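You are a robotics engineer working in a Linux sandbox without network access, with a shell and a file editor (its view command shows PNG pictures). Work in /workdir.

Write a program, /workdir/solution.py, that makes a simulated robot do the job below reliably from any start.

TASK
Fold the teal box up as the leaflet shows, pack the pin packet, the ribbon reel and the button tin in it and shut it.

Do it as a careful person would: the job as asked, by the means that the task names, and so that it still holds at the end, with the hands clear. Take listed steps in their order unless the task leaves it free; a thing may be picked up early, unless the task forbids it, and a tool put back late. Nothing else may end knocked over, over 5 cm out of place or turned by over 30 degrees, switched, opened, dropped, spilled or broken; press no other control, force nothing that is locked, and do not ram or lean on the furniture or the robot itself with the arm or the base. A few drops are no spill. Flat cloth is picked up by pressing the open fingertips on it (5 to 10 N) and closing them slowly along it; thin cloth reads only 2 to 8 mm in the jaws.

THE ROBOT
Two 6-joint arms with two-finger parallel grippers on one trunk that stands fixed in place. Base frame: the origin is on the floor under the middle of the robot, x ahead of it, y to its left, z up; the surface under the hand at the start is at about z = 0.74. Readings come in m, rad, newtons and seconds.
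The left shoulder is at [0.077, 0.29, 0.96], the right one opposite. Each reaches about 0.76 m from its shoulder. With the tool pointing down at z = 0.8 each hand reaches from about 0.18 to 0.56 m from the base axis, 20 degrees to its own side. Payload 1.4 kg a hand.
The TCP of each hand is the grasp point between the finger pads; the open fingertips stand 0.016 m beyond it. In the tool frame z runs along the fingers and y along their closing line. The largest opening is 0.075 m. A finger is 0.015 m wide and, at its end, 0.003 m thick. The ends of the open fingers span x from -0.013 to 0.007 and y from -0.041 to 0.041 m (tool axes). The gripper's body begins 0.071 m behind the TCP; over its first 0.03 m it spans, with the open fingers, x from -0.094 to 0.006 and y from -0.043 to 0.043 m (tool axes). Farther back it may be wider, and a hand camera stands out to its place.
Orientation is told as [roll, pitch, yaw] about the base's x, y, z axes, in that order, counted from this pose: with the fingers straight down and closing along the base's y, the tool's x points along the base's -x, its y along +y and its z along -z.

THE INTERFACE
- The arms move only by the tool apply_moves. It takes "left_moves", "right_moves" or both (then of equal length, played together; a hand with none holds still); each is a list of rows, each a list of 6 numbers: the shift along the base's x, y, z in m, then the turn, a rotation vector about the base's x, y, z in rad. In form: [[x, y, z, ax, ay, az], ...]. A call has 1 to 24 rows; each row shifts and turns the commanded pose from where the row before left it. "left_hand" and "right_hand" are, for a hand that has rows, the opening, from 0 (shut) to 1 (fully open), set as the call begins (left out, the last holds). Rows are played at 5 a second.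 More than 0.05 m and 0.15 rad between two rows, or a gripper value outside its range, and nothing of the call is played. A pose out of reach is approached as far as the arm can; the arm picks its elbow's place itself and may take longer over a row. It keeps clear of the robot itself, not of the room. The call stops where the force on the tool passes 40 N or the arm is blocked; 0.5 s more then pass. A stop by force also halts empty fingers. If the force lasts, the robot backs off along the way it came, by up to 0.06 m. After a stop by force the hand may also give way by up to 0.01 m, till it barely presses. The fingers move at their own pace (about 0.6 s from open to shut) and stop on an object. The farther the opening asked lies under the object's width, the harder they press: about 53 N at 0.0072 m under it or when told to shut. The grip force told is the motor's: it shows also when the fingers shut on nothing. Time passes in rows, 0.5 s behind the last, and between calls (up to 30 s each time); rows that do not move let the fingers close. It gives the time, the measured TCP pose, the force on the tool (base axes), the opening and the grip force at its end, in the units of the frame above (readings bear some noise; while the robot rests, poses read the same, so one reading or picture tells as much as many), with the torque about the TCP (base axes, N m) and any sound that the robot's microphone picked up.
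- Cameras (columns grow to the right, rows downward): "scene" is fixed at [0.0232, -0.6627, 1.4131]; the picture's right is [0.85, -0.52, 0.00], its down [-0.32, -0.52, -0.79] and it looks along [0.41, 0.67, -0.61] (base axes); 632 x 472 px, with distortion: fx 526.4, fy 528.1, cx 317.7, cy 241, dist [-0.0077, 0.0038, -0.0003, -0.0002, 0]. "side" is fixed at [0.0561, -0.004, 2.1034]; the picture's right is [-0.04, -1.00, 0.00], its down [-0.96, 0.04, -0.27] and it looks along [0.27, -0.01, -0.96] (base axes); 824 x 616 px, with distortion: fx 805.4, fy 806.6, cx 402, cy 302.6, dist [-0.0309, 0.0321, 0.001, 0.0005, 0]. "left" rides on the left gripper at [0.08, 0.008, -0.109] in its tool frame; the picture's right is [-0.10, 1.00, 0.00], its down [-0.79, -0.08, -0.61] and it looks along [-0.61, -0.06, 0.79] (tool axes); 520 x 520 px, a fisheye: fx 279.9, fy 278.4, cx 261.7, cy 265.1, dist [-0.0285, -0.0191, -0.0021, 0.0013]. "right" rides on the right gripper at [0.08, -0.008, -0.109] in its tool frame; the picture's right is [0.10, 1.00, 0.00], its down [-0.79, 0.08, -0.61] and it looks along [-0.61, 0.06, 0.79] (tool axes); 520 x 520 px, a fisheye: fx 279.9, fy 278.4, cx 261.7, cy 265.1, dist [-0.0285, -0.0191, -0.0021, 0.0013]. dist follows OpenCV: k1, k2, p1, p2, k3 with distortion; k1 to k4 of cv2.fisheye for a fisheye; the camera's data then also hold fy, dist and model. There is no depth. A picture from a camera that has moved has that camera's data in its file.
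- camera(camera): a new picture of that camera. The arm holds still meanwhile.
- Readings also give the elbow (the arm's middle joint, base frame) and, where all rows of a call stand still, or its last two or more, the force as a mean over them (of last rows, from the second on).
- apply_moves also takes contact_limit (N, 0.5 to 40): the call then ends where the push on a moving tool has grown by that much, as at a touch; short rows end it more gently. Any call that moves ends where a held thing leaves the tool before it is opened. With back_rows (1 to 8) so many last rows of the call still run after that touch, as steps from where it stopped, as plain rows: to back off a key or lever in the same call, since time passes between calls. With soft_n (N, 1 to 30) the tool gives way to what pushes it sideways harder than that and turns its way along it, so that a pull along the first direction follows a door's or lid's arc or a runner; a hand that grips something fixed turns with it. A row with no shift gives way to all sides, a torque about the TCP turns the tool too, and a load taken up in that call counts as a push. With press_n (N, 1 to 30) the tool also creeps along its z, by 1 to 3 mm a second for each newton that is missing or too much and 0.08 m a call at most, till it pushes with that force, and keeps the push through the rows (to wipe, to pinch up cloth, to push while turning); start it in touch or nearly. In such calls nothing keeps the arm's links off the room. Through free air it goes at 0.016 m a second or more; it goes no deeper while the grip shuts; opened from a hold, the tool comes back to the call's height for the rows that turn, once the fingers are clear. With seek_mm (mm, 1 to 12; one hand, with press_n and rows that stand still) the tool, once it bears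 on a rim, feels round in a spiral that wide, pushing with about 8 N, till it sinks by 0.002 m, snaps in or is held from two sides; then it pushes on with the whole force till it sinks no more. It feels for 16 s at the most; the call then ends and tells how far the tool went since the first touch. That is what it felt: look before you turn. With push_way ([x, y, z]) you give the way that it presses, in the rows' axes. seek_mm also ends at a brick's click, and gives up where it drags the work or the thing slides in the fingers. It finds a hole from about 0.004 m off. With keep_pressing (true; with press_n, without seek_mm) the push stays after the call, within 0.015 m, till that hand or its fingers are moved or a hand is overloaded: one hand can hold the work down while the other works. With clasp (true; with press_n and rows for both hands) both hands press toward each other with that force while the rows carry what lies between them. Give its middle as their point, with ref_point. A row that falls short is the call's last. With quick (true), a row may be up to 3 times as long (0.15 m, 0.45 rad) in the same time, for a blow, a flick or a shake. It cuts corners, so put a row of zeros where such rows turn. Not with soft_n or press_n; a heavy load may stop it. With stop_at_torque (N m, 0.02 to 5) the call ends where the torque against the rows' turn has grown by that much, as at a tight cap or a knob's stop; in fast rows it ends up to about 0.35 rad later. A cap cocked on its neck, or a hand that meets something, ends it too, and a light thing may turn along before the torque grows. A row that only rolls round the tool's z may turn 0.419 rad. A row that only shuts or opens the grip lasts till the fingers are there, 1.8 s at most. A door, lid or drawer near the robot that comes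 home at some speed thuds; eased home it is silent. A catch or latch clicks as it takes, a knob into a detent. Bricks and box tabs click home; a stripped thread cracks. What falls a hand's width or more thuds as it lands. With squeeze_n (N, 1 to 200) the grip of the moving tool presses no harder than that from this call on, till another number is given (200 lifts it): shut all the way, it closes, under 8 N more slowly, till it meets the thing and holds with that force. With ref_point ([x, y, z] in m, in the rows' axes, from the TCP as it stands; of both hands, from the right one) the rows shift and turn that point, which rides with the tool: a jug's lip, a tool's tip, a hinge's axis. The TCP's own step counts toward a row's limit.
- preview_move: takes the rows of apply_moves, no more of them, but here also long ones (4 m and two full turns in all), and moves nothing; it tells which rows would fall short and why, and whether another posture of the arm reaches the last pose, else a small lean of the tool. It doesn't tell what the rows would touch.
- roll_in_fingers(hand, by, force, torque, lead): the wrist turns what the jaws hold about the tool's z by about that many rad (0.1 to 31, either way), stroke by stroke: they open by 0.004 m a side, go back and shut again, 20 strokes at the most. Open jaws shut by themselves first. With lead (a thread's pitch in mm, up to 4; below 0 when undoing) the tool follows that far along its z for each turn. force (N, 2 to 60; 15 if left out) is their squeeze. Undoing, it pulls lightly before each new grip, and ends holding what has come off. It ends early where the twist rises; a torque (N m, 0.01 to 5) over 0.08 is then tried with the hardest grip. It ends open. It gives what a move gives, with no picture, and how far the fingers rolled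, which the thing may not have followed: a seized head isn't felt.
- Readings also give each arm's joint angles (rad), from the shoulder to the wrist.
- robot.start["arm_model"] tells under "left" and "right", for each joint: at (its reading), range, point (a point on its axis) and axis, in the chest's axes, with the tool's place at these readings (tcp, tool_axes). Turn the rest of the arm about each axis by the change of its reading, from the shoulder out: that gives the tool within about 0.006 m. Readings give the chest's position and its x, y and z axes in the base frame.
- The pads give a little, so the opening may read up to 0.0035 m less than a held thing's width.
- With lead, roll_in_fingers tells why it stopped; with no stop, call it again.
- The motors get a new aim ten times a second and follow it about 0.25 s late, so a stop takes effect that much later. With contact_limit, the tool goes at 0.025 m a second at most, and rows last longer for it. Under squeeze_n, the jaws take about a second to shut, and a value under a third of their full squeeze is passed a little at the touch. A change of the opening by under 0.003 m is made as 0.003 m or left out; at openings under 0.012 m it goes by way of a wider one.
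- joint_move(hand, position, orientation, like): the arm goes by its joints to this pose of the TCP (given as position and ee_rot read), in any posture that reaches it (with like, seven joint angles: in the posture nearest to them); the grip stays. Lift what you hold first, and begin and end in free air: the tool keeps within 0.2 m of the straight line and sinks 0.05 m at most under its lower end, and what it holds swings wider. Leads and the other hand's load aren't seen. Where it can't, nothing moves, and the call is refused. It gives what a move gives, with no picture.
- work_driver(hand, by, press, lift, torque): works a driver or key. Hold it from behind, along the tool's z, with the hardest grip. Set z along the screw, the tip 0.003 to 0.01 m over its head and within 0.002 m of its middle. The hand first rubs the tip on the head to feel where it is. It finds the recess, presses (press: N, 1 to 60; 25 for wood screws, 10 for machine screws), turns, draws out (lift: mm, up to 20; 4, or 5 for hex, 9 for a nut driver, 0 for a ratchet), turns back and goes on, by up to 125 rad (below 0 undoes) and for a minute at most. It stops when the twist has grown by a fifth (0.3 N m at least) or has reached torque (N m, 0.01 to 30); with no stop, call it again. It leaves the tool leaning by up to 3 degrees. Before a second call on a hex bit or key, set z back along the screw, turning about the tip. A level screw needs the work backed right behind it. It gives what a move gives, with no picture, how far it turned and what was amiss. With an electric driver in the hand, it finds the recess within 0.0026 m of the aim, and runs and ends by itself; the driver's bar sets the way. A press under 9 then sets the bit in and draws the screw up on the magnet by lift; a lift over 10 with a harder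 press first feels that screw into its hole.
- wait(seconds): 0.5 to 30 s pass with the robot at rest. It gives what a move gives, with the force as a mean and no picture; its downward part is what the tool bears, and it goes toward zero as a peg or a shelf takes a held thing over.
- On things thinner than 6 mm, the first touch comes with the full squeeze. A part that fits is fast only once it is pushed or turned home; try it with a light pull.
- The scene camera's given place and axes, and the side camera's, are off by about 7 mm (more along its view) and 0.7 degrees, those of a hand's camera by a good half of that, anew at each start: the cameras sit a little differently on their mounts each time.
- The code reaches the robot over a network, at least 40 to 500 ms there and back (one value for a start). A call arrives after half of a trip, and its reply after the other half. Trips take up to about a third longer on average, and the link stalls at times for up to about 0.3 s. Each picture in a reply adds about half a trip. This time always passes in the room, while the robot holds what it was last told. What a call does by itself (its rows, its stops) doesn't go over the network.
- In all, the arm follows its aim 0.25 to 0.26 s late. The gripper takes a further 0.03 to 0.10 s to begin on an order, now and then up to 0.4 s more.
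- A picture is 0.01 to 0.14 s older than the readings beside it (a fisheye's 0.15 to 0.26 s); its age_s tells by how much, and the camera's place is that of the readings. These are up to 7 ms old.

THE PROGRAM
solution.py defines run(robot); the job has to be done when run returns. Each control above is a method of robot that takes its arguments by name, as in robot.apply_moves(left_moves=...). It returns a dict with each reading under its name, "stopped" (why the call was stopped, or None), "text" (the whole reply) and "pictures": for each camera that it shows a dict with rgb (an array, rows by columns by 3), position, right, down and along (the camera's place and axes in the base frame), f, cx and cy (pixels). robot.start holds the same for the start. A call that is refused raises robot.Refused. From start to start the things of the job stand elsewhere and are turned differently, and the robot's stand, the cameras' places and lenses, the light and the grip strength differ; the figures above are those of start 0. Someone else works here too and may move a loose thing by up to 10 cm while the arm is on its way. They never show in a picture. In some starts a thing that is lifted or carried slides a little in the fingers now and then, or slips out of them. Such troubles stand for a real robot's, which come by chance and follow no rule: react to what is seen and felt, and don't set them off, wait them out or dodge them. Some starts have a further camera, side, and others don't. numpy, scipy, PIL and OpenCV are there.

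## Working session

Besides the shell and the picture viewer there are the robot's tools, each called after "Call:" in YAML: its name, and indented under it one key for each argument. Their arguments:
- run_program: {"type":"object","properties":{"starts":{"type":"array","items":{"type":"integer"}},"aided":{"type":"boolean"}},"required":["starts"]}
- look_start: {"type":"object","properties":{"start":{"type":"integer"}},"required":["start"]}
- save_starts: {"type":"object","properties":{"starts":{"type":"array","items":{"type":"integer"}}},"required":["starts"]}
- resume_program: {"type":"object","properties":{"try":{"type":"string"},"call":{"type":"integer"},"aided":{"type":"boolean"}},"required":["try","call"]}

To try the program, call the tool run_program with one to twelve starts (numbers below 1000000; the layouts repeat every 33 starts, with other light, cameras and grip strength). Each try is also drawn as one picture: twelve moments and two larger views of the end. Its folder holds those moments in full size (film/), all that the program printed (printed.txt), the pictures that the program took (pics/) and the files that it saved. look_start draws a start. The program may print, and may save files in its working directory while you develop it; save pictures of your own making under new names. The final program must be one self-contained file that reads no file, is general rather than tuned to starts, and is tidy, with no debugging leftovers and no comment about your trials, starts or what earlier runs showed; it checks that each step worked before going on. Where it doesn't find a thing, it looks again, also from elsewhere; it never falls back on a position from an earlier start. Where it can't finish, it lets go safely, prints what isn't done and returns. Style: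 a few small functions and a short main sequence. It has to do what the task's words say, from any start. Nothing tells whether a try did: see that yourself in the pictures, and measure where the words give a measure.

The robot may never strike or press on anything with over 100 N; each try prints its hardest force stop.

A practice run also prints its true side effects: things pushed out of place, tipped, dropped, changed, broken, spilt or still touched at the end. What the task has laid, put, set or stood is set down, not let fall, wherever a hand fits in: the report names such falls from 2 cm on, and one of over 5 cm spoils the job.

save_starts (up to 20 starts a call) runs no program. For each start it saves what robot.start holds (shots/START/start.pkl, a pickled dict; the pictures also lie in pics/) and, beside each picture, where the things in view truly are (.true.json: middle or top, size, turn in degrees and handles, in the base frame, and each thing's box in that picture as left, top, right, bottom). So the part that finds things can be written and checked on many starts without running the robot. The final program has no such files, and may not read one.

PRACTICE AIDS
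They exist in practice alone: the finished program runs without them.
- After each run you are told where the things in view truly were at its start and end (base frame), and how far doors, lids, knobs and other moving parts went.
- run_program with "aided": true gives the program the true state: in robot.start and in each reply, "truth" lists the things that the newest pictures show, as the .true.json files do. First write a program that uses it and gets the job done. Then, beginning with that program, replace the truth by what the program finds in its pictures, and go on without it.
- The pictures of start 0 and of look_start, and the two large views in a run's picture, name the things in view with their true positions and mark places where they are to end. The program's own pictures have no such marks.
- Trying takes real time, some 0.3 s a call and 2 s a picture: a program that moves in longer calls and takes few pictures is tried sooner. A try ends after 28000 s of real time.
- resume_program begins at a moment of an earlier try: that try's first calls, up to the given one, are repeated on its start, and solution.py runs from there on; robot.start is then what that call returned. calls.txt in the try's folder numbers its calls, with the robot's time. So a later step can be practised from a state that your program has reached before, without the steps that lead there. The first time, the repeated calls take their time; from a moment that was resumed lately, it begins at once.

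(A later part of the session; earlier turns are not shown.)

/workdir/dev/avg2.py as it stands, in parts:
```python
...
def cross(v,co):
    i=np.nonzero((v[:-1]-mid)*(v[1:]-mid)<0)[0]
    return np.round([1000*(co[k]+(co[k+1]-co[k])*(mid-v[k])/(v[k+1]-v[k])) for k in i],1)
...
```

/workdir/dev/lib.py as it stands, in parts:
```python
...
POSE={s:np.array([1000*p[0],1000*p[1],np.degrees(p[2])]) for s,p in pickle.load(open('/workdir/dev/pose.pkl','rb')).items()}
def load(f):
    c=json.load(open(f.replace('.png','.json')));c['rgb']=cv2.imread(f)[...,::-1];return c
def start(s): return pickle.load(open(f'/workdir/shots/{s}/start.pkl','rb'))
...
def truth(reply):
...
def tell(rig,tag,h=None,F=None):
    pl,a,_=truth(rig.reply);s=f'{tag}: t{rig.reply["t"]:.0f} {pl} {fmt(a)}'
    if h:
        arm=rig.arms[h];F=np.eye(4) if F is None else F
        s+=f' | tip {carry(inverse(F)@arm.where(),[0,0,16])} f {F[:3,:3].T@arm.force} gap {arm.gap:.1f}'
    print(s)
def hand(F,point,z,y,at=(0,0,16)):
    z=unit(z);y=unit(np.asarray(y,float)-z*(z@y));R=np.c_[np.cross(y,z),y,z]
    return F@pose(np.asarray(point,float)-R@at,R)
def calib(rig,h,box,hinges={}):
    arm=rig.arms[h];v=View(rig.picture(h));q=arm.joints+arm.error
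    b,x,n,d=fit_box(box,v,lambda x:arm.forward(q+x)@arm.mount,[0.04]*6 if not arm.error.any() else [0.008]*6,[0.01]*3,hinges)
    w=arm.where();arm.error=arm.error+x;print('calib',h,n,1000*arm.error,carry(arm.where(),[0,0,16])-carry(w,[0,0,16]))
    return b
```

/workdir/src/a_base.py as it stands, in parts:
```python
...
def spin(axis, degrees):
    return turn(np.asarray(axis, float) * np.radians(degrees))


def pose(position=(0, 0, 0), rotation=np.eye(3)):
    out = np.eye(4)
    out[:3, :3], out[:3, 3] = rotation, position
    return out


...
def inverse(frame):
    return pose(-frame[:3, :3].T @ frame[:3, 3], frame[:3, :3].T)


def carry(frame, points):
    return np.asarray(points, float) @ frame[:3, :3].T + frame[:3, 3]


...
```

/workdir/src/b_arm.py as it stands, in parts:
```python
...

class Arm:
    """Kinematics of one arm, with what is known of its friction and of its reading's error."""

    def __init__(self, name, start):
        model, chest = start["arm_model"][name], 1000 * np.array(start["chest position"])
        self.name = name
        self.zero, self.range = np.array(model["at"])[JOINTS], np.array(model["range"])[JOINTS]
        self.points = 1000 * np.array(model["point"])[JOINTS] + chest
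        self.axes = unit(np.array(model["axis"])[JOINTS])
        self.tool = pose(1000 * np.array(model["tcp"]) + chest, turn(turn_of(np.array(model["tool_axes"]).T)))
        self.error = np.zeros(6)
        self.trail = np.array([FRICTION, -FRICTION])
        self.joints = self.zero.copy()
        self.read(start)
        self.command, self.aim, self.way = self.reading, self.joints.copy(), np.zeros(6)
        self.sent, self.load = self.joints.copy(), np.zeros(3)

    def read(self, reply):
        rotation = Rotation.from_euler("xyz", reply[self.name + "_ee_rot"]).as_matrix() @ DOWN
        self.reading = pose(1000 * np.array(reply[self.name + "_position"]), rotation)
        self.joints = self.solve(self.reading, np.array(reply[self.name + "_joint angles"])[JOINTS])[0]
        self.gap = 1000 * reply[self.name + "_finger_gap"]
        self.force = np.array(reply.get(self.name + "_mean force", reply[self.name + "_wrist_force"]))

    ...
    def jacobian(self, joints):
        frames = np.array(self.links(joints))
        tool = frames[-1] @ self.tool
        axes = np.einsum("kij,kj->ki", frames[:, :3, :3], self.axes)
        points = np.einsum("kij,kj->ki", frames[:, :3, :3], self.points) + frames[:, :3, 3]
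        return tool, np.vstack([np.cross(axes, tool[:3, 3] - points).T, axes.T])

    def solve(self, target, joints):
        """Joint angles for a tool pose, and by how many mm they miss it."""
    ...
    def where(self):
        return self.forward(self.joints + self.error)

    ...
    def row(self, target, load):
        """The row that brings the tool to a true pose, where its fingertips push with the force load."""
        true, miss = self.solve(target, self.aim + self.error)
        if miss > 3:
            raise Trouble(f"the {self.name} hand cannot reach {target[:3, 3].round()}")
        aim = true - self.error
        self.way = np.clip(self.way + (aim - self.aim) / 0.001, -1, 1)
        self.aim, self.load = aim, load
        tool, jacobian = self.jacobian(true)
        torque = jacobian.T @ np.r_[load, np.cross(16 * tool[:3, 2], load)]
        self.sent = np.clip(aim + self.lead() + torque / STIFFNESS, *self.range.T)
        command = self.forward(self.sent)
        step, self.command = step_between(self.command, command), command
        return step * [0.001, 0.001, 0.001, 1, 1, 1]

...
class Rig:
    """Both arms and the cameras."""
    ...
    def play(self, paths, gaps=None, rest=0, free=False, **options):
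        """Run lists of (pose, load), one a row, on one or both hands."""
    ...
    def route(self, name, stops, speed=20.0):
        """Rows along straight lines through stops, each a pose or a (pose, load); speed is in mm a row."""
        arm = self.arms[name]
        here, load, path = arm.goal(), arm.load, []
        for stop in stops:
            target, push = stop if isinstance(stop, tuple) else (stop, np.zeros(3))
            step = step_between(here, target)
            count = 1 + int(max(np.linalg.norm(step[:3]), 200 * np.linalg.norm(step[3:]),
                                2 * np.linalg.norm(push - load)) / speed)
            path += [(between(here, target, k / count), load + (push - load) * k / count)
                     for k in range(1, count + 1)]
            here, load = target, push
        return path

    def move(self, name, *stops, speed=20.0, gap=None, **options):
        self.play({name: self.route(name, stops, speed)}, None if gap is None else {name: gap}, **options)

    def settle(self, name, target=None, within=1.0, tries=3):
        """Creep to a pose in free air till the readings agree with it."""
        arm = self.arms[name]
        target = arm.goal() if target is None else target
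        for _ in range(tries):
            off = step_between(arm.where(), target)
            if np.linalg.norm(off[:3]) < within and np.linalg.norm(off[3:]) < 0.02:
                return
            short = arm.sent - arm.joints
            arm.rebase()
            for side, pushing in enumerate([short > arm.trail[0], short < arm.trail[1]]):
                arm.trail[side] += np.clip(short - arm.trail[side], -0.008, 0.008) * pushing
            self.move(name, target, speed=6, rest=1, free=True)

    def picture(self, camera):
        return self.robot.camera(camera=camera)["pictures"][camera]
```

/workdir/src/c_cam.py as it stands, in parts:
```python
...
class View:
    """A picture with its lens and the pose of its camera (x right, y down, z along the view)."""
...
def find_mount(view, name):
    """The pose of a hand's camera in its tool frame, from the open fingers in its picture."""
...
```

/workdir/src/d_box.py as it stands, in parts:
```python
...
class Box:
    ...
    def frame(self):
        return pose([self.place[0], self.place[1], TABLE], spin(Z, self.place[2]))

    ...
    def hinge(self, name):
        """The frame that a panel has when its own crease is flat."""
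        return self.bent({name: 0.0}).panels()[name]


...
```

Call:
run_program:
  starts: [24]
  aided: true

```text
start 24: the program ran to its end; ended at 69 s after 29 calls; force stops 0; side effects: notions is still touched; picture: runs/008_start24/film.png
truly, at the start (base frame, m): teal box middle [0.421, -0.031, 0.741], turned -115.0 degrees; pin packet middle [0.479, 0.328, 0.756], turned 10.0 degrees; teal box inside top [0.423, -0.032, 0.743], turned -115.0 degrees; ribbon reel middle [0.494, 0.254, 0.756], turned -173.0 degrees; button tin middle [0.495, 0.178, 0.756], turned -1.0 degrees; teal box inner wall middle [0.287, 0.03, 0.741], turned to 0.0 degrees (shut 90.0, open 0.0); teal box right front ear middle [0.287, -0.083, 0.741], turned to -0.0 degrees (shut 90.0, open 0.0); teal box wall top middle [0.309, 0.02, 0.741], turned to -0.0 degrees (shut 90.0, open 0.0); teal box front wall middle [0.332, 0.01, 0.741], turned to -0.0 degrees (shut 90.0, open 0.0); teal box right side middle [0.378, -0.125, 0.741], turned to 0.0 degrees (shut 90.0, open 0.0); teal box left front ear middle [0.373, 0.104, 0.741], turned to -0.0 degrees (shut 90.0, open 0.0); teal box left side middle [0.464, 0.062, 0.741], turned to 0.0 degrees (shut 90.0, open 0.0); goods tray middle [0.489, 0.254, 0.745], turned 7.0 degrees; teal box right back ear middle [0.467, -0.166, 0.741], turned to 0.0 degrees (shut 90.0, open 0.0); teal box back wall middle [0.51, -0.072, 0.741], turned to -0.0 degrees (shut 90.0, open 0.0); teal box left back ear middle [0.553, 0.021, 0.741], turned to 0.0 degrees (shut 90.0, open 0.0)
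truly, at the end (base frame, m): teal box middle [0.422, -0.03, 0.741], turned -115.0 degrees; pin packet middle [0.479, 0.328, 0.756], turned 10.0 degrees; teal box inside top [0.423, -0.031, 0.743], turned -115.0 degrees; ribbon reel middle [0.494, 0.254, 0.756], turned -173.0 degrees; button tin middle [0.495, 0.178, 0.756], turned -1.0 degrees; teal box right side middle [0.379, -0.124, 0.741], turned to 0.1 degrees (shut 90.0, open 0.0); teal box back wall middle [0.511, -0.071, 0.741], turned to 0.1 degrees (shut 90.0, open 0.0); teal box front wall middle [0.332, 0.011, 0.741], turned to 0.0 degrees (shut 90.0, open 0.0); teal box right front ear middle [0.288, -0.082, 0.742], turned to 0.0 degrees (shut 90.0, open 0.0); teal box left side middle [0.465, 0.064, 0.741], turned to 0.0 degrees (shut 90.0, open 0.0); teal box right back ear middle [0.468, -0.164, 0.742], turned to 0.1 degrees (shut 90.0, open 0.0); teal box wall top middle [0.31, 0.021, 0.742], turned to -0.0 degrees (shut 90.0, open 0.0); teal box inner wall middle [0.287, 0.031, 0.742], turned to -0.0 degrees (shut 90.0, open 0.0); teal box left back ear middle [0.553, 0.023, 0.742], turned to 0.0 degrees (shut 90.0, open 0.0); teal box left front ear middle [0.373, 0.105, 0.742], turned to -0.0 degrees (shut 90.0, open 0.0); teal box lid middle [0.596, -0.11, 0.742], turned to -0.0 degrees (shut 90.0, open 0.0)
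truly, parts that move: teal box inner wall turns from 90 (shut) to 0 (open) degrees: 0 at the start, 0 to 0 on the way, -0 at the end; teal box right front ear turns from 90 (shut) to 0 (open) degrees: -0 at the start, -0 to -0 on the way, 0 at the end; teal box wall top turns from 90 (shut) to 0 (open) degrees: -0 at the start, -0 to -0 on the way, -0 at the end; teal box front wall turns from 90 (shut) to 0 (open) degrees: -0 at the start, -0 to -0 on the way, 0 at the end; teal box right side turns from 90 (shut) to 0 (open) degrees: 0 at the start, 0 to 8.8 on the way, 0.1 at the end; teal box left front ear turns from 90 (shut) to 0 (open) degrees: -0 at the start, -0 to -0 on the way, -0 at the end; teal box left side turns from 90 (shut) to 0 (open) degrees: 0 at the start, 0 to 0 on the way, 0 at the end; teal box right back ear turns from 90 (shut) to 0 (open) degrees: 0 at the start, 0 to 0.1 on the way, 0.1 at the end
calib left 137 [ -9.   -1.1   7.7 -11.5  11.3   0.2] [ 4.3  4.2 -2.9]
calib right 169 [ -6.1  -6.4   0.3   4.4 -11.7 -50. ] [-0.7 -1.9  2.1]
press: t12 [ 421.  -32. -115.  741.    0.]  | tip [22.1  1.2 -1.9] f [-1.3  0.4 19.3] gap 0.0
calib right 112 [-13.5  -6.3   1.6   3.6 -11.3 -54.5] [ 0.7 -2.6 -0.3]
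in: t24 [ 421.  -31. -115.  741.    0.]  | tip [-0.7 41.9  0. ] f [ 1.2 11.4  4.1] gap 0.0
th10: t25 [ 421.  -31. -115.  741.    0.] RS5 | tip [-1.7 40.5  5.2] f [ 0.4  9.1 -2.4] gap 0.0
    5.2 axial 8.816782596790626 tang 3.2123083364253406
th20: t26 [ 422.  -30. -115.  741.    0.] RS9 | tip [-2.  39.   8.2] f [-0.2 10.3 -2.8] gap 0.0
    8.8 axial 9.70447174013825 tang 4.335684751927553
th30: t27 [ 422.  -30. -115.  741.    0.]  | tip [-23.3 -28.8  47.7] f [-0.   0.5  0.4] gap 0.0
    0.0 axial 0.5378688482967757 tang -0.4
th40: t28 [ 422.  -30. -115.  741.    0.]  | tip [-21.7 -30.   47.9] f [-0.2  1.  -0.3] gap 0.0
    0.0 axial 0.992444514117764 tang 0.3
th50: t30 [ 422.  -30. -115.  741.    0.]  | tip [-19.8 -27.9  49.8] f [0.9 0.9 0.2] gap 0.0
    0.0 axial 0.8634196275115157 tang -0.2
th60: t31 [ 422.  -30. -115.  741.    0.]  | tip [-13.2 -20.3  35.2] f [ 0.8  1.1 -0.2] gap 0.0
    0.0 axial 1.1361650270041086 tang 0.2
off: t33 [ 422.  -30. -115.  741.    0.]  | tip [ 0.5 54.1 40.8] f [-0.7 -1.1 -0.5] gap 0.0
wait: t38 [ 422.  -30. -115.  741.    0.] 
wait: t69 [ 422.  -30. -115.  741.    0.]
```

```bash
cd /workdir; cat > solution.py <<'E'
import sys;sys.path.insert(0,'/workdir/dev')
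from lib import *
def run(robot):
    rig=Rig(robot);box=Box(POSE[24]);B=box.frame();W=np.eye(4)
    for h in HANDS: rig.arms[h].mount=find_mount(View(robot.start['pictures'][h]),h)[0]
    H=box.hinge('right side');R=H[:3,:3]
    def fing(y,z,lean,gap=0):
        return hand(H,[0,y,z],spin(X,-lean)@-Z,Y*sg,at=(0,(gap/2 if gap else -2.7)*sg,16))
    sg=1
    if (fing(50,30,12)[:3,0]@[1,0.7,0])>0: sg=-1
    hold=lambda z:hand(B,[25,0,z],spin(Y,-45)@-Z,X*-1)
    if hold(0)[0,0]>0: hold=lambda z:hand(B,[25,0,z],spin(Y,-45)@-Z,X)
    rig.play({'right':rig.route('right',[fing(50,40,12)]),'left':rig.route('left',[hold(40)])},{'left':0,'right':0},rest=1,free=True)
    for h in HANDS:
        calib(rig,h,box)
    rig.move('left',hold(10),speed=8,free=True);rig.settle('left')
    rig.move('left',(hold(3),-18*Z),speed=5,rest=1);tell(rig,f'press','left',B)
    rig.move('right',fing(49,8,12),speed=8,free=True);rig.settle('right');calib(rig,'right',box)
    for gap,lean,f in [(40,8,8),(40,15,8),(0,-5,8)]:
        up=-0.9;print('---',gap,lean,f)
        rig.move('right',fing(50,12,lean,gap),speed=10,gap=gap,free=True);rig.settle('right')
        rig.move('right',(fing(46,up,lean,gap),-4*Z),(fing(42,up,lean,gap),R@[0,-f,-4]),speed=4,rest=1);tell(rig,'in','right',H)
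        calib_e=rig.arms['right'].error.copy();calib(rig,'right',box);rig.arms['right'].error=calib_e
        a=0
        for ft in (1,2.5,3.5,4.5,5.5,6,6,6,6):
            th=a+5;d=spin(X,th)@Y
            rig.move('right',(fing(42*d[1],42*d[2]+up,lean,gap),R@(-f*d+ft*np.cross(X,d))),speed=5,rest=0)
            a=truth(rig.reply)[1].get('right side',0);d=spin(X,a)@Y;F=R.T@rig.arms['right'].force;p=carry(inverse(H)@rig.arms['right'].where(),[0,(gap/2 if gap else -2.7)*sg,16])
            print(f'   {a} axial {F@d:.1f} tang {-F@np.cross(X,d):.1f}',p,spin(X,-a)@p)
            if F@d<2 or a>50: break
        rig.move('right',fing(60,40,lean,gap),speed=8,rest=2);tell(rig,'off','right',H)
        if truth(rig.reply)[1].get('right side',0)>5: break
    rig.picture('scene')
E
```

```text
(no output)
```

Call:
run_program:
  starts: [24]
  aided: true

```text
start 24: the program ran to its end; ended at 60 s after 54 calls; force stops 0; side effects: notions is still touched; picture: runs/009_start24/film.png
truly, at the start (base frame, m): teal box middle [0.421, -0.031, 0.741], turned -115.0 degrees; pin packet middle [0.479, 0.328, 0.756], turned 10.0 degrees; teal box inside top [0.423, -0.032, 0.743], turned -115.0 degrees; ribbon reel middle [0.494, 0.254, 0.756], turned -173.0 degrees; button tin middle [0.495, 0.178, 0.756], turned -1.0 degrees; teal box inner wall middle [0.287, 0.03, 0.741], turned to 0.0 degrees (shut 90.0, open 0.0); teal box right front ear middle [0.287, -0.083, 0.741], turned to -0.0 degrees (shut 90.0, open 0.0); teal box wall top middle [0.309, 0.02, 0.741], turned to -0.0 degrees (shut 90.0, open 0.0); teal box front wall middle [0.332, 0.01, 0.741], turned to -0.0 degrees (shut 90.0, open 0.0); teal box right side middle [0.378, -0.125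, 0.741], turned to 0.0 degrees (shut 90.0, open 0.0); teal box left front ear middle [0.373, 0.104, 0.741], turned to -0.0 degrees (shut 90.0, open 0.0); teal box left side middle [0.464, 0.062, 0.741], turned to 0.0 degrees (shut 90.0, open 0.0); goods tray middle [0.489, 0.254, 0.745], turned 7.0 degrees; teal box right back ear middle [0.467, -0.166, 0.741], turned to 0.0 degrees (shut 90.0, open 0.0); teal box back wall middle [0.51, -0.072, 0.741], turned to -0.0 degrees (shut 90.0, open 0.0); teal box left back ear middle [0.553, 0.021, 0.741], turned to 0.0 degrees (shut 90.0, open 0.0)
truly, at the end (base frame, m): teal box middle [0.422, -0.03, 0.741], turned -115.0 degrees; pin packet middle [0.479, 0.328, 0.756], turned 10.0 degrees; teal box inside top [0.423, -0.031, 0.743], turned -115.0 degrees; ribbon reel middle [0.494, 0.254, 0.756], turned -173.0 degrees; button tin middle [0.495, 0.178, 0.756], turned -1.0 degrees; teal box right side middle [0.379, -0.124, 0.741], turned to 0.0 degrees (shut 90.0, open 0.0); teal box back wall middle [0.511, -0.071, 0.741], turned to 0.1 degrees (shut 90.0, open 0.0); teal box front wall middle [0.332, 0.011, 0.741], turned to 0.0 degrees (shut 90.0, open 0.0); teal box right front ear middle [0.288, -0.082, 0.742], turned to 0.0 degrees (shut 90.0, open 0.0); teal box left side middle [0.465, 0.064, 0.741], turned to 0.0 degrees (shut 90.0, open 0.0); teal box wall top middle [0.31, 0.021, 0.742], turned to -0.0 degrees (shut 90.0, open 0.0); teal box right back ear middle [0.468, -0.164, 0.742], turned to 0.1 degrees (shut 90.0, open 0.0); teal box inner wall middle [0.288, 0.031, 0.742], turned to -0.0 degrees (shut 90.0, open 0.0); teal box left back ear middle [0.553, 0.023, 0.742], turned to 0.1 degrees (shut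 90.0, open 0.0); teal box left front ear middle [0.373, 0.105, 0.742], turned to -0.0 degrees (shut 90.0, open 0.0); teal box lid middle [0.596, -0.11, 0.742], turned to -0.1 degrees (shut 90.0, open 0.0)
truly, parts that move: teal box inner wall turns from 90 (shut) to 0 (open) degrees: 0 at the start, 0 to 0 on the way, -0 at the end; teal box right front ear turns from 90 (shut) to 0 (open) degrees: -0 at the start, -0 to -0 on the way, 0 at the end; teal box wall top turns from 90 (shut) to 0 (open) degrees: -0 at the start, -0 to -0 on the way, -0 at the end; teal box front wall turns from 90 (shut) to 0 (open) degrees: -0 at the start, -0 to -0 on the way, 0 at the end; teal box right side turns from 90 (shut) to 0 (open) degrees: 0 at the start, 0 to 11.1 on the way, 0 at the end; teal box left front ear turns from 90 (shut) to 0 (open) degrees: -0 at the start, -0 to -0 on the way, -0 at the end; teal box left side turns from 90 (shut) to 0 (open) degrees: 0 at the start, 0 to 0 on the way, 0 at the end; teal box right back ear turns from 90 (shut) to 0 (open) degrees: 0 at the start, 0 to 0.1 on the way, 0.1 at the end
calib left 135 [ -9.3  -2.4  11.4 -15.1   9.4   0.8] [ 4.3  4.1 -2.9]
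calib right 171 [ -6.4  -7.5   1.8   2.9 -12.3 -48.8] [-0.7 -1.8  2.2]
press: t12 [ 421.  -31. -115.  741.    0.]  | tip [17.8  2.2 -2.3] f [ 0.7  0.2 18.9] gap 0.0
calib right 117 [-13.2  -5.5   3.    2.4 -12.  -50.3] [ 0.2 -2.4 -0.8]
--- 40 8 8
in: t22 [ 421.  -31. -115.  741.    0.]  | tip [ 1.8 20.4  2.9] f [2.4 8.8 4.6] gap 40.5
calib right 99 [-14.4  -7.4   7.    3.   -6.3 -54.7] [-0.8 -2.  -0.4]
   0.1 axial 7.6 tang 2.0 [ 1.4 39.2  1.2] [ 1.4 39.2  1.2]
   0.5 axial 9.1 tang 1.7 [ 1.3 39.   1.7] [ 1.3 39.   1.4]
   2.7 axial 8.8 tang 2.6 [ 1.  38.5  3.4] [ 1.  38.7  1.6]
   4.7 axial 7.8 tang 3.0 [ 1.2 38.3  4.9] [ 1.2 38.6  1.8]
   6.9 axial 9.2 tang 4.4 [ 1.1 38.1  6.7] [ 1.1 38.6  2.1]
   8.7 axial 8.1 tang 4.6 [ 0.8 37.7  8. ] [ 0.8 38.5  2.2]
   9.3 axial 7.5 tang 4.1 [ 0.7 37.5  8.4] [ 0.7 38.4  2.2]
   9.7 axial 8.2 tang 4.5 [ 1.  37.3  8.8] [ 1.  38.3  2.4]
   9.9 axial 8.6 tang 4.3 [ 0.9 37.2  8.9] [ 0.9 38.2  2.4]
off: t32 [ 422.  -31. -115.  741.    0.]  | tip [ 8.8 40.2 42. ] f [-1.2 -1.2 -0.5] gap 39.9
--- 40 15 8
in: t39 [ 422.  -31. -115.  741.    0.]  | tip [ 0.3 20.   5. ] f [1.4 8.2 3.9] gap 40.5
calib right 130 [-17.1 -10.6   9.5   5.   -9.7 -57.9] [-1.5 -2.7  0.2]
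   1.7 axial 6.5 tang 2.5 [-0.3 38.4  2.6] [-0.3 38.5  1.4]
   3.1 axial 7.1 tang 3.1 [-0.5 38.5  3.7] [-0.5 38.6  1.6]
   7.3 axial 6.8 tang 3.4 [-0.5 38.1  7.1] [-0.5 38.7  2.3]
   10.3 axial 7.0 tang 5.1 [-0.7 37.4  9.4] [-0.7 38.5  2.6]
   11.1 axial 8.6 tang 2.2 [-0.7 37.  11.6] [-0.7 38.5  4.2]
   0.0 axial 0.7 tang 0.4 [-20.5 -22.3  47. ] [-20.5 -22.3  47. ]
off: t46 [ 422.  -31. -115.  741.    0.]  | tip [ 3.8 40.  48.8] f [-1.3 -1.3 -0.8] gap 39.9
--- 0 -5 8
in: t53 [ 422.  -30. -115.  741.    0.]  | tip [-3.1 41.5 -0.5] f [ 0.4 10.2  3.6] gap 0.0
calib right 76 [-17.8  -8.2   8.4   6.   -6.1 -54.8] [-1.4 -3.6  0.1]
   1.7 axial 7.4 tang 1.2 [-3.5 38.7  2. ] [-3.5 38.7  0.9]
   6.3 axial 7.3 tang 2.7 [-3.6 38.1  5.5] [-3.6 38.4  1.3]
   7.2 axial 7.9 tang 3.1 [-3.6 37.7  6.5] [-3.6 38.3  1.7]
   9.7 axial 7.6 tang 4.0 [-3.6 37.   8.4] [-3.6 37.9  2.1]
   0.0 axial -1.0 tang 0.4 [-15.4 -21.   32.1] [-15.4 -21.   32.1]
off: t60 [ 422.  -30. -115.  741.    0.]  | tip [ 5.1 65.4 40.2] f [-0.9 -1.  -0.7] gap 0.0
```

```bash
cd /workdir; python3 - <<'E'
import re
f='src/b_arm.py';s=open(f).read()
s=s.replace("self.sent, self.load = self.joints.copy(), np.zeros(3)","self.sent, self.load = self.joints.copy(), np.zeros(6)")
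s=s.replace('''where its fingertips push with the force load."""''','''where it exerts load (force, torque about the TCP)."""''')
s=s.replace('''        tool, jacobian = self.jacobian(true)
        torque = jacobian.T @ np.r_[load, np.cross(16 * tool[:3, 2], load)]
''','''        torque = self.jacobian(true)[1].T @ load
''')
s=s.replace("else (stop, np.zeros(3))","else (stop, np.zeros(6))").replace("2 * np.linalg.norm(push - load))","3 * np.linalg.norm((push - load)[:3]))")
s=s.replace('''class Arm:''','''def pushing(tool, force, at=(0, 0, 16), torque=(0, 0, 0)):
    """A stop of a route where the tool's point at pushes with a force."""
    return tool, np.r_[force, np.cross(tool[:3, :3] @ at, force) + torque]


class Arm:''')
s=s.replace("for side, pushing in enumerate","for side, stuck in enumerate").replace("0.008) * pushing","0.008) * stuck")
open(f,'w').write(s)
E
cat >> dev/lib.py <<'E'
def save(rig,name='state.pkl',**k):
    pickle.dump((rig.arms,k),open(name,'wb'))
E
cat > solution.py <<'E'
import sys;sys.path.insert(0,'/workdir/dev')
from lib import *
def run(robot):
    rig=Rig(robot);box=Box(POSE[24]);B=box.frame();W=np.eye(4)
    for h in HANDS: rig.arms[h].mount=find_mount(View(robot.start['pictures'][h]),h)[0]
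    H=box.hinge('right front ear')@pose([-4.5,0,0]);R=H[:3,:3];print(carry(inverse(B)@H,[0,0,0]))
    arm=rig.arms['right']
    def st(z,al,gap,y=-12):
        return hand(H,[0,y,z],spin(X,al)@-Z,Y*sg,at=(0,-gap/2*sg,16))
    sg=1
    if arm.solve(st(30,0,70),arm.joints)[1]>1 or abs(arm.solve(st(30,0,70),arm.joints)[0][5])>1.57: sg=-1
    rig.play({'right':rig.route('right',[st(40,-2,73)]),'left':rig.route('left',[pose([250,300,1000],DOWN)])},{'right':73},rest=1,free=True)
    calib(rig,'right',box)
    rig.move('right',st(9,-2,73),speed=8,free=True);rig.settle('right');calib(rig,'right',box);rig.settle('right',st(7,-2,73))
    def show(tag):
        T=inverse(H)@arm.where();tell(rig,tag);print('    in',carry(T,[0,-arm.gap/2*sg,16]),'out',carry(T,[0,arm.gap/2*sg,16]),'f',R.T@arm.force,'tq',1000*R.T@rig.reply['right_torque'],'gap',round(arm.gap,1),rig.reply['right_grasp_force'])
    show('hover')
    rig.move('right',pushing(st(2,-2,73),-8*Z),speed=4,rest=1);show('down')
    rig.move('right',pushing(st(2,-2,66),-10*Z,(0,-15*sg,16)),speed=4,rest=6,gap=0,squeeze_n=6);show('shut')
    for al in (5,12,20,30,40):
        rig.move('right',pushing(st(2,al,65),-14*Z,(0,-33*sg,16),R@[60,0,0]),speed=6,rest=1);show(f'al{al}')
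    rig.picture('right');rig.picture('scene')
    rig.move('right',pushing(st(2,40,65),-8*Z,(0,-33*sg,16)),rest=2,gap=75,squeeze_n=200);show('open')
    rig.move('right',st(60,30,75),speed=8);show('off')
    rig.picture('scene')
E
```

```text
(no output)
```

Call:
run_program:
  starts: [24]
  aided: true

```text
start 24: the program ran to its end; ended at 28 s after 22 calls; force stops 0; side effects: none; picture: runs/010_start24/film.png
truly, at the start (base frame, m): teal box middle [0.421, -0.031, 0.741], turned -115.0 degrees; pin packet middle [0.479, 0.328, 0.756], turned 10.0 degrees; teal box inside top [0.423, -0.032, 0.743], turned -115.0 degrees; ribbon reel middle [0.494, 0.254, 0.756], turned -173.0 degrees; button tin middle [0.495, 0.178, 0.756], turned -1.0 degrees; teal box inner wall middle [0.287, 0.03, 0.741], turned to 0.0 degrees (shut 90.0, open 0.0); teal box right front ear middle [0.287, -0.083, 0.741], turned to -0.0 degrees (shut 90.0, open 0.0); teal box wall top middle [0.309, 0.02, 0.741], turned to -0.0 degrees (shut 90.0, open 0.0); teal box front wall middle [0.332, 0.01, 0.741], turned to -0.0 degrees (shut 90.0, open 0.0); teal box right side middle [0.378, -0.125, 0.741], turned to 0.0 degrees (shut 90.0, open 0.0); teal box left front ear middle [0.373, 0.104, 0.741], turned to -0.0 degrees (shut 90.0, open 0.0); teal box left side middle [0.464, 0.062, 0.741], turned to 0.0 degrees (shut 90.0, open 0.0); goods tray middle [0.489, 0.254, 0.745], turned 7.0 degrees; teal box right back ear middle [0.467, -0.166, 0.741], turned to 0.0 degrees (shut 90.0, open 0.0); teal box back wall middle [0.51, -0.072, 0.741], turned to -0.0 degrees (shut 90.0, open 0.0); teal box left back ear middle [0.553, 0.021, 0.741], turned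 to 0.0 degrees (shut 90.0, open 0.0)
truly, at the end (base frame, m): teal box middle [0.42, -0.028, 0.742], turned -115.0 degrees; pin packet middle [0.479, 0.328, 0.756], turned 10.0 degrees; teal box inside top [0.422, -0.029, 0.743], turned -115.0 degrees; ribbon reel middle [0.494, 0.254, 0.756], turned -173.0 degrees; button tin middle [0.495, 0.178, 0.756], turned -1.0 degrees; teal box right front ear middle [0.286, -0.08, 0.744], turned to 5.4 degrees (shut 90.0, open 0.0); teal box right side middle [0.377, -0.122, 0.742], turned to -0.0 degrees (shut 90.0, open 0.0); teal box front wall middle [0.331, 0.013, 0.742], turned to 0.1 degrees (shut 90.0, open 0.0); teal box wall top middle [0.308, 0.023, 0.742], turned to -0.0 degrees (shut 90.0, open 0.0); teal box inner wall middle [0.286, 0.033, 0.742], turned to -0.0 degrees (shut 90.0, open 0.0); teal box right back ear middle [0.466, -0.162, 0.742], turned to 0.0 degrees (shut 90.0, open 0.0); teal box back wall middle [0.51, -0.069, 0.742], turned to -0.0 degrees (shut 90.0, open 0.0); teal box left front ear middle [0.372, 0.107, 0.742], turned to 0.0 degrees (shut 90.0, open 0.0); teal box left side middle [0.463, 0.066, 0.742], turned to -0.0 degrees (shut 90.0, open 0.0); teal box left back ear middle [0.552, 0.025, 0.742], turned to 0.0 degrees (shut 90.0, open 0.0); teal box right lid wing middle [0.558, -0.194, 0.742], turned to 0.0 degrees (shut 90.0, open 0.0)
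truly, parts that move: teal box inner wall turns from 90 (shut) to 0 (open) degrees: 0 at the start, 0 to 0 on the way, -0 at the end; teal box right front ear turns from 90 (shut) to 0 (open) degrees: -0 at the start, -0 to 17.2 on the way, 5.4 at the end; teal box wall top turns from 90 (shut) to 0 (open) degrees: -0 at the start, -0 to -0 on the way, -0 at the end; teal box front wall turns from 90 (shut) to 0 (open) degrees: -0 at the start, -0 to 0.1 on the way, 0.1 at the end; teal box right side turns from 90 (shut) to 0 (open) degrees: 0 at the start, -0.2 to 0 on the way, -0 at the end; teal box left front ear turns from 90 (shut) to 0 (open) degrees: -0 at the start, -0 to -0 on the way, 0 at the end; teal box left side turns from 90 (shut) to 0 (open) degrees: 0 at the start, 0 to 0 on the way, -0 at the end; teal box right back ear turns from 90 (shut) to 0 (open) degrees: 0 at the start, 0 to 0 on the way, 0 at the end
[108.  -73.2   1.4]
calib right 167 [-11.3  -8.   14.2  -1.2 -14.  -44.8] [-0.6 -4.5 -0.2]
calib right 137 [ -9.5  -5.1  13.8  -6.9 -11.3 -55.1] [ 1.1  0.6 -0.9]
hover: t11 [ 421.  -31. -115.  741.    0.] 
    in [ -1.4 -11.    6.1] out [-2.  64.   3.8] f [ 0.2 -0.5  0.5] tq [-21.6  23.1  10. ] gap 75.0 0.0
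down: t13 [ 421.  -31. -115.  742.    0.] 
    in [ -1.7 -10.2   0.9] out [-2.3 64.8 -1.2] f [-0.5  0.1 10.2] tq [-362.5   -1.1  -40. ] gap 75.0 0.0
shut: t16 [ 420.  -31. -115.  742.    0.] 
    in [-2.4 -9.3  0.5] out [-2.8 57.9 -1.5] f [-1.3  2.2 11. ] tq [-422.7  -61.7   30. ] gap 67.2 5.5
al5: t17 [ 420.  -31. -115.  742.    0.] RF9
    in [-2.7 -9.1  0.2] out [-3.1 57.5  6.6] f [-0.6  1.6 14.5] tq [-547.   -30.6  -60. ] gap 66.9 4.2
al12: t19 [ 420.  -31. -115.  742.    0.] RF17
    in [-2.8 -7.2  0.4] out [-3.2 55.2 13.9] f [-1.4  0.9 14.6] tq [-440.1  -47.6   20. ] gap 63.9 5.6
al20: t21 [ 420.  -30. -115.  742.    0.] RF5
    in [-2.2 -3.   0.5] out [-2.4 42.8 17.7] f [-1.2  0.2 12.8] tq [-273.9  -26.5   40. ] gap 48.9 0.0
al30: t23 [ 414.  -28. -116.  742.    0.] RF5
    in [-0.9  5.2  1.2] out [-1.2 18.9  8.8] f [-1.9 -0.2 10.4] tq [38.7 83.7 40. ] gap 15.6 0.2
al40: t25 [ 412.  -27. -116.  742.    0.] RF5
    in [-0.4  8.8  1.4] out [-0.4  9.5  1.9] f [-1.9  2.2  6.3] tq [ 14.   17.4 -30. ] gap 0.9 0.1
open: t26 [ 412.  -27. -116.  742.    0.] RF5
    in [-0.7  6.7  1.4] out [ 0.7 58.2 54.6] f [1.1 2.7 9.7] tq [-47.7 -87.9  20. ] gap 74.1 0.0
off: t28 [ 420.  -28. -115.  742.    0.] RF5
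    in [  5.3 -14.2  58. ] out [ 4.1 51.1 94.9] f [ 1.9 -1.1 -0.3] tq [-33.7 -70.4  10. ] gap 75.0 0.0
```

```bash
cd /workdir; ls; ls src dev runs; wc -l src/*.py dev/lib.py; cat src/a_base.py src/b_arm.py
```

```text
dev
pics
runs
shots
solution.py
src
start0
view
dev:
__pycache__
avg.py
avg2.py
blank.npy
cam.py
fing.pkl
fing.py
flatfit.py
fr.py
geo.py
kin.py
kp.py
lib.py
pose.pkl
rect.pkl
sheet.py
summ.py
t1.py

runs:
003_start24
004_start24
004_start4
005_start24
006_start24
007_start24
008_start24
009_start24
010_start24

src:
a_base.py
b_arm.py
c_cam.py
d_box.py
   65 src/a_base.py
  166 src/b_arm.py
   81 src/c_cam.py
  183 src/d_box.py
   42 dev/lib.py
  537 total
import cv2
import numpy as np
from scipy.ndimage import map_coordinates
from scipy.optimize import least_squares
from scipy.spatial.transform import Rotation

# Lengths are in mm, hinge angles in degrees, joint angles in rad, poses are 4 x 4 matrices.
HANDS = ("left", "right")
TABLE = 740.0
X, Y, Z = np.eye(3)
DOWN = np.diag([-1.0, 1.0, -1.0])


class Trouble(Exception):
    """A step that could not be done."""


# ---------------------------------------------------------------- geometry

def turn(vector):
    return cv2.Rodrigues(np.asarray(vector, float))[0]


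def turn_of(rotation):
    return Rotation.from_matrix(rotation).as_rotvec()


def spin(axis, degrees):
    return turn(np.asarray(axis, float) * np.radians(degrees))


def pose(position=(0, 0, 0), rotation=np.eye(3)):
    out = np.eye(4)
    out[:3, :3], out[:3, 3] = rotation, position
    return out


def about(point, rotation):
    return pose(point - rotation @ point, rotation)


def inverse(frame):
    return pose(-frame[:3, :3].T @ frame[:3, 3], frame[:3, :3].T)


def carry(frame, points):
    return np.asarray(points, float) @ frame[:3, :3].T + frame[:3, 3]


def unit(vector):
    return np.asarray(vector, float) / np.maximum(np.linalg.norm(vector, axis=-1, keepdims=True), 1e-9)


def between(a, b, share):
    return pose(a[:3, 3] + share * (b[:3, 3] - a[:3, 3]),
                turn(share * turn_of(b[:3, :3] @ a[:3, :3].T)) @ a[:3, :3])


def step_between(a, b):
    return np.r_[b[:3, 3] - a[:3, 3], turn_of(b[:3, :3] @ a[:3, :3].T)]


def nudged(frame, step):
    return pose(frame[:3, 3] + step[:3], turn(step[3:]) @ frame[:3, :3])


# ---------------------------------------------------------------- arms

JOINTS = [0, 1, 3, 4, 5, 6]
STIFFNESS = 1000 * np.array([80.0, 80, 80, 10, 10, 10])   # N mm / rad
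FRICTION = np.array([7.0, 21, 16, 15, 16, 15]) / 1000     # rad that a joint trails its command
OPEN = 75.0


def pushing(tool, force, at=(0, 0, 16), torque=(0, 0, 0)):
    """A stop of a route where the tool's point at pushes with a force."""
    return tool, np.r_[force, np.cross(tool[:3, :3] @ at, force) + torque]


class Arm:
    """Kinematics of one arm, with what is known of its friction and of its reading's error."""

    def __init__(self, name, start):
        model, chest = start["arm_model"][name], 1000 * np.array(start["chest position"])
        self.name = name
        self.zero, self.range = np.array(model["at"])[JOINTS], np.array(model["range"])[JOINTS]
        self.points = 1000 * np.array(model["point"])[JOINTS] + chest
        self.axes = unit(np.array(model["axis"])[JOINTS])
        self.tool = pose(1000 * np.array(model["tcp"]) + chest, turn(turn_of(np.array(model["tool_axes"]).T)))
        self.error = np.zeros(6)
        self.trail = np.array([FRICTION, -FRICTION])
        self.joints = self.zero.copy()
        self.read(start)
        self.command, self.aim, self.way = self.reading, self.joints.copy(), np.zeros(6)
        self.sent, self.load = self.joints.copy(), np.zeros(6)

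    def read(self, reply):
        rotation = Rotation.from_euler("xyz", reply[self.name + "_ee_rot"]).as_matrix() @ DOWN
        self.reading = pose(1000 * np.array(reply[self.name + "_position"]), rotation)
        self.joints = self.solve(self.reading, np.array(reply[self.name + "_joint angles"])[JOINTS])[0]
        self.gap = 1000 * reply[self.name + "_finger_gap"]
        self.force = np.array(reply.get(self.name + "_mean force", reply[self.name + "_wrist_force"]))

    def links(self, joints):
        frames = [np.eye(4)]
        for point, axis, angle in zip(self.points, self.axes, joints - self.zero):
            frames.append(frames[-1] @ about(point, turn(axis * angle)))
        return frames[1:]

    def forward(self, joints):
        return self.links(joints)[-1] @ self.tool

    def jacobian(self, joints):
        frames = np.array(self.links(joints))
        tool = frames[-1] @ self.tool
        axes = np.einsum("kij,kj->ki", frames[:, :3, :3], self.axes)
        points = np.einsum("kij,kj->ki", frames[:, :3, :3], self.points) + frames[:, :3, 3]
        return tool, np.vstack([np.cross(axes, tool[:3, 3] - points).T, axes.T])

    def solve(self, target, joints):
        """Joint angles for a tool pose, and by how many mm they miss it."""
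        weight = np.array([1, 1, 1, 200, 200, 200.0])
        for _ in range(30):
            tool, jacobian = self.jacobian(joints)
            miss, jacobian = weight * step_between(tool, target), weight[:, None] * jacobian
            if np.linalg.norm(miss) < 0.02:
                break
            step = jacobian.T @ np.linalg.solve(jacobian @ jacobian.T + 25 * np.eye(6), miss)
            joints = np.clip(joints + step / max(1, np.abs(step).max() / 0.4), *self.range.T)
        return joints, np.linalg.norm(miss)

    def where(self):
        return self.forward(self.joints + self.error)

    def goal(self):
        return self.forward(self.aim + self.error)

    def lead(self):
        return np.where(self.way > 0, self.trail[0], self.trail[1]) * np.abs(self.way)

    def row(self, target, load):
        """The row that brings the tool to a true pose, where it exerts load (force, torque about the TCP)."""
        true, miss = self.solve(target, self.aim + self.error)
        if miss > 3:
            raise Trouble(f"the {self.name} hand cannot reach {target[:3, 3].round()}")
        aim = true - self.error
        self.way = np.clip(self.way + (aim - self.aim) / 0.001, -1, 1)
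        self.aim, self.load = aim, load
        torque = self.jacobian(true)[1].T @ load
        self.sent = np.clip(aim + self.lead() + torque / STIFFNESS, *self.range.T)
        command = self.forward(self.sent)
        step, self.command = step_between(self.command, command), command
        return step * [0.001, 0.001, 0.001, 1, 1, 1]

    def learn_friction(self, before):
        moved = self.joints - before
        for side, ran in enumerate([(moved > 0.004) & (self.way > 0.99), (moved < -0.004) & (self.way < -0.99)]):
            change = np.clip(self.sent - self.joints - self.trail[side], -0.008, 0.008)
            self.trail[side] += 0.4 * change * ran

    def rebase(self):
        """Plan on from where the joints are, not from where they were meant to be."""
        self.aim = self.joints.copy()


class Rig:
    """Both arms and the cameras."""

    def __init__(self, robot):
        self.robot = robot
        self.arms = {name: Arm(name, robot.start) for name in HANDS}
        self.heard = ""

    def play(self, paths, gaps=None, rest=0, free=False, **options):
        """Run lists of (pose, load), one a row, on one or both hands."""
        count = max(len(path) for path in paths.values())
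        before = {name: self.arms[name].joints for name in paths}
        rows = []
        for index in range(count):
            steps = {name: self.arms[name].row(*path[min(index, len(path) - 1)]) for name, path in paths.items()}
            parts = 1 + int(max(max(np.linalg.norm(s[:3]) / 0.048, np.linalg.norm(s[3:]) / 0.145)
                                for s in steps.values()))
            rows += [{name: (step / parts).tolist() for name, step in steps.items()}] * parts
        rows += [{name: [0.0] * 6 for name in paths}] * rest
        options.update({name + "_hand": gap / OPEN for name, gap in (gaps or {}).items()})
        for first in range(0, len(rows), 24):
            moves = {name + "_moves": [row[name] for row in rows[first:first + 24]] for name in paths}
            reply = self.robot.apply_moves(**moves, **options)
            for arm in self.arms.values():
                arm.read(reply)
            self.reply = reply
            if reply["stopped"]:
                raise Trouble("a move was stopped: " + str(reply["stopped"]))
        if free:
            for name in paths:
                self.arms[name].learn_friction(before[name])

    def route(self, name, stops, speed=20.0):
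        """Rows along straight lines through stops, each a pose or a (pose, load); speed is in mm a row."""
        arm = self.arms[name]
        here, load, path = arm.goal(), arm.load, []
        for stop in stops:
            target, push = stop if isinstance(stop, tuple) else (stop, np.zeros(6))
            step = step_between(here, target)
            count = 1 + int(max(np.linalg.norm(step[:3]), 200 * np.linalg.norm(step[3:]),
                                3 * np.linalg.norm((push - load)[:3])) / speed)
            path += [(between(here, target, k / count), load + (push - load) * k / count)
                     for k in range(1, count + 1)]
            here, load = target, push
        return path

    def move(self, name, *stops, speed=20.0, gap=None, **options):
        self.play({name: self.route(name, stops, speed)}, None if gap is None else {name: gap}, **options)

    def settle(self, name, target=None, within=1.0, tries=3):
        """Creep to a pose in free air till the readings agree with it."""
        arm = self.arms[name]
        target = arm.goal() if target is None else target
        for _ in range(tries):
            off = step_between(arm.where(), target)
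            if np.linalg.norm(off[:3]) < within and np.linalg.norm(off[3:]) < 0.02:
                return
            short = arm.sent - arm.joints
            arm.rebase()
            for side, stuck in enumerate([short > arm.trail[0], short < arm.trail[1]]):
                arm.trail[side] += np.clip(short - arm.trail[side], -0.008, 0.008) * stuck
            self.move(name, target, speed=6, rest=1, free=True)

    def picture(self, camera):
        return self.robot.camera(camera=camera)["pictures"][camera]
```

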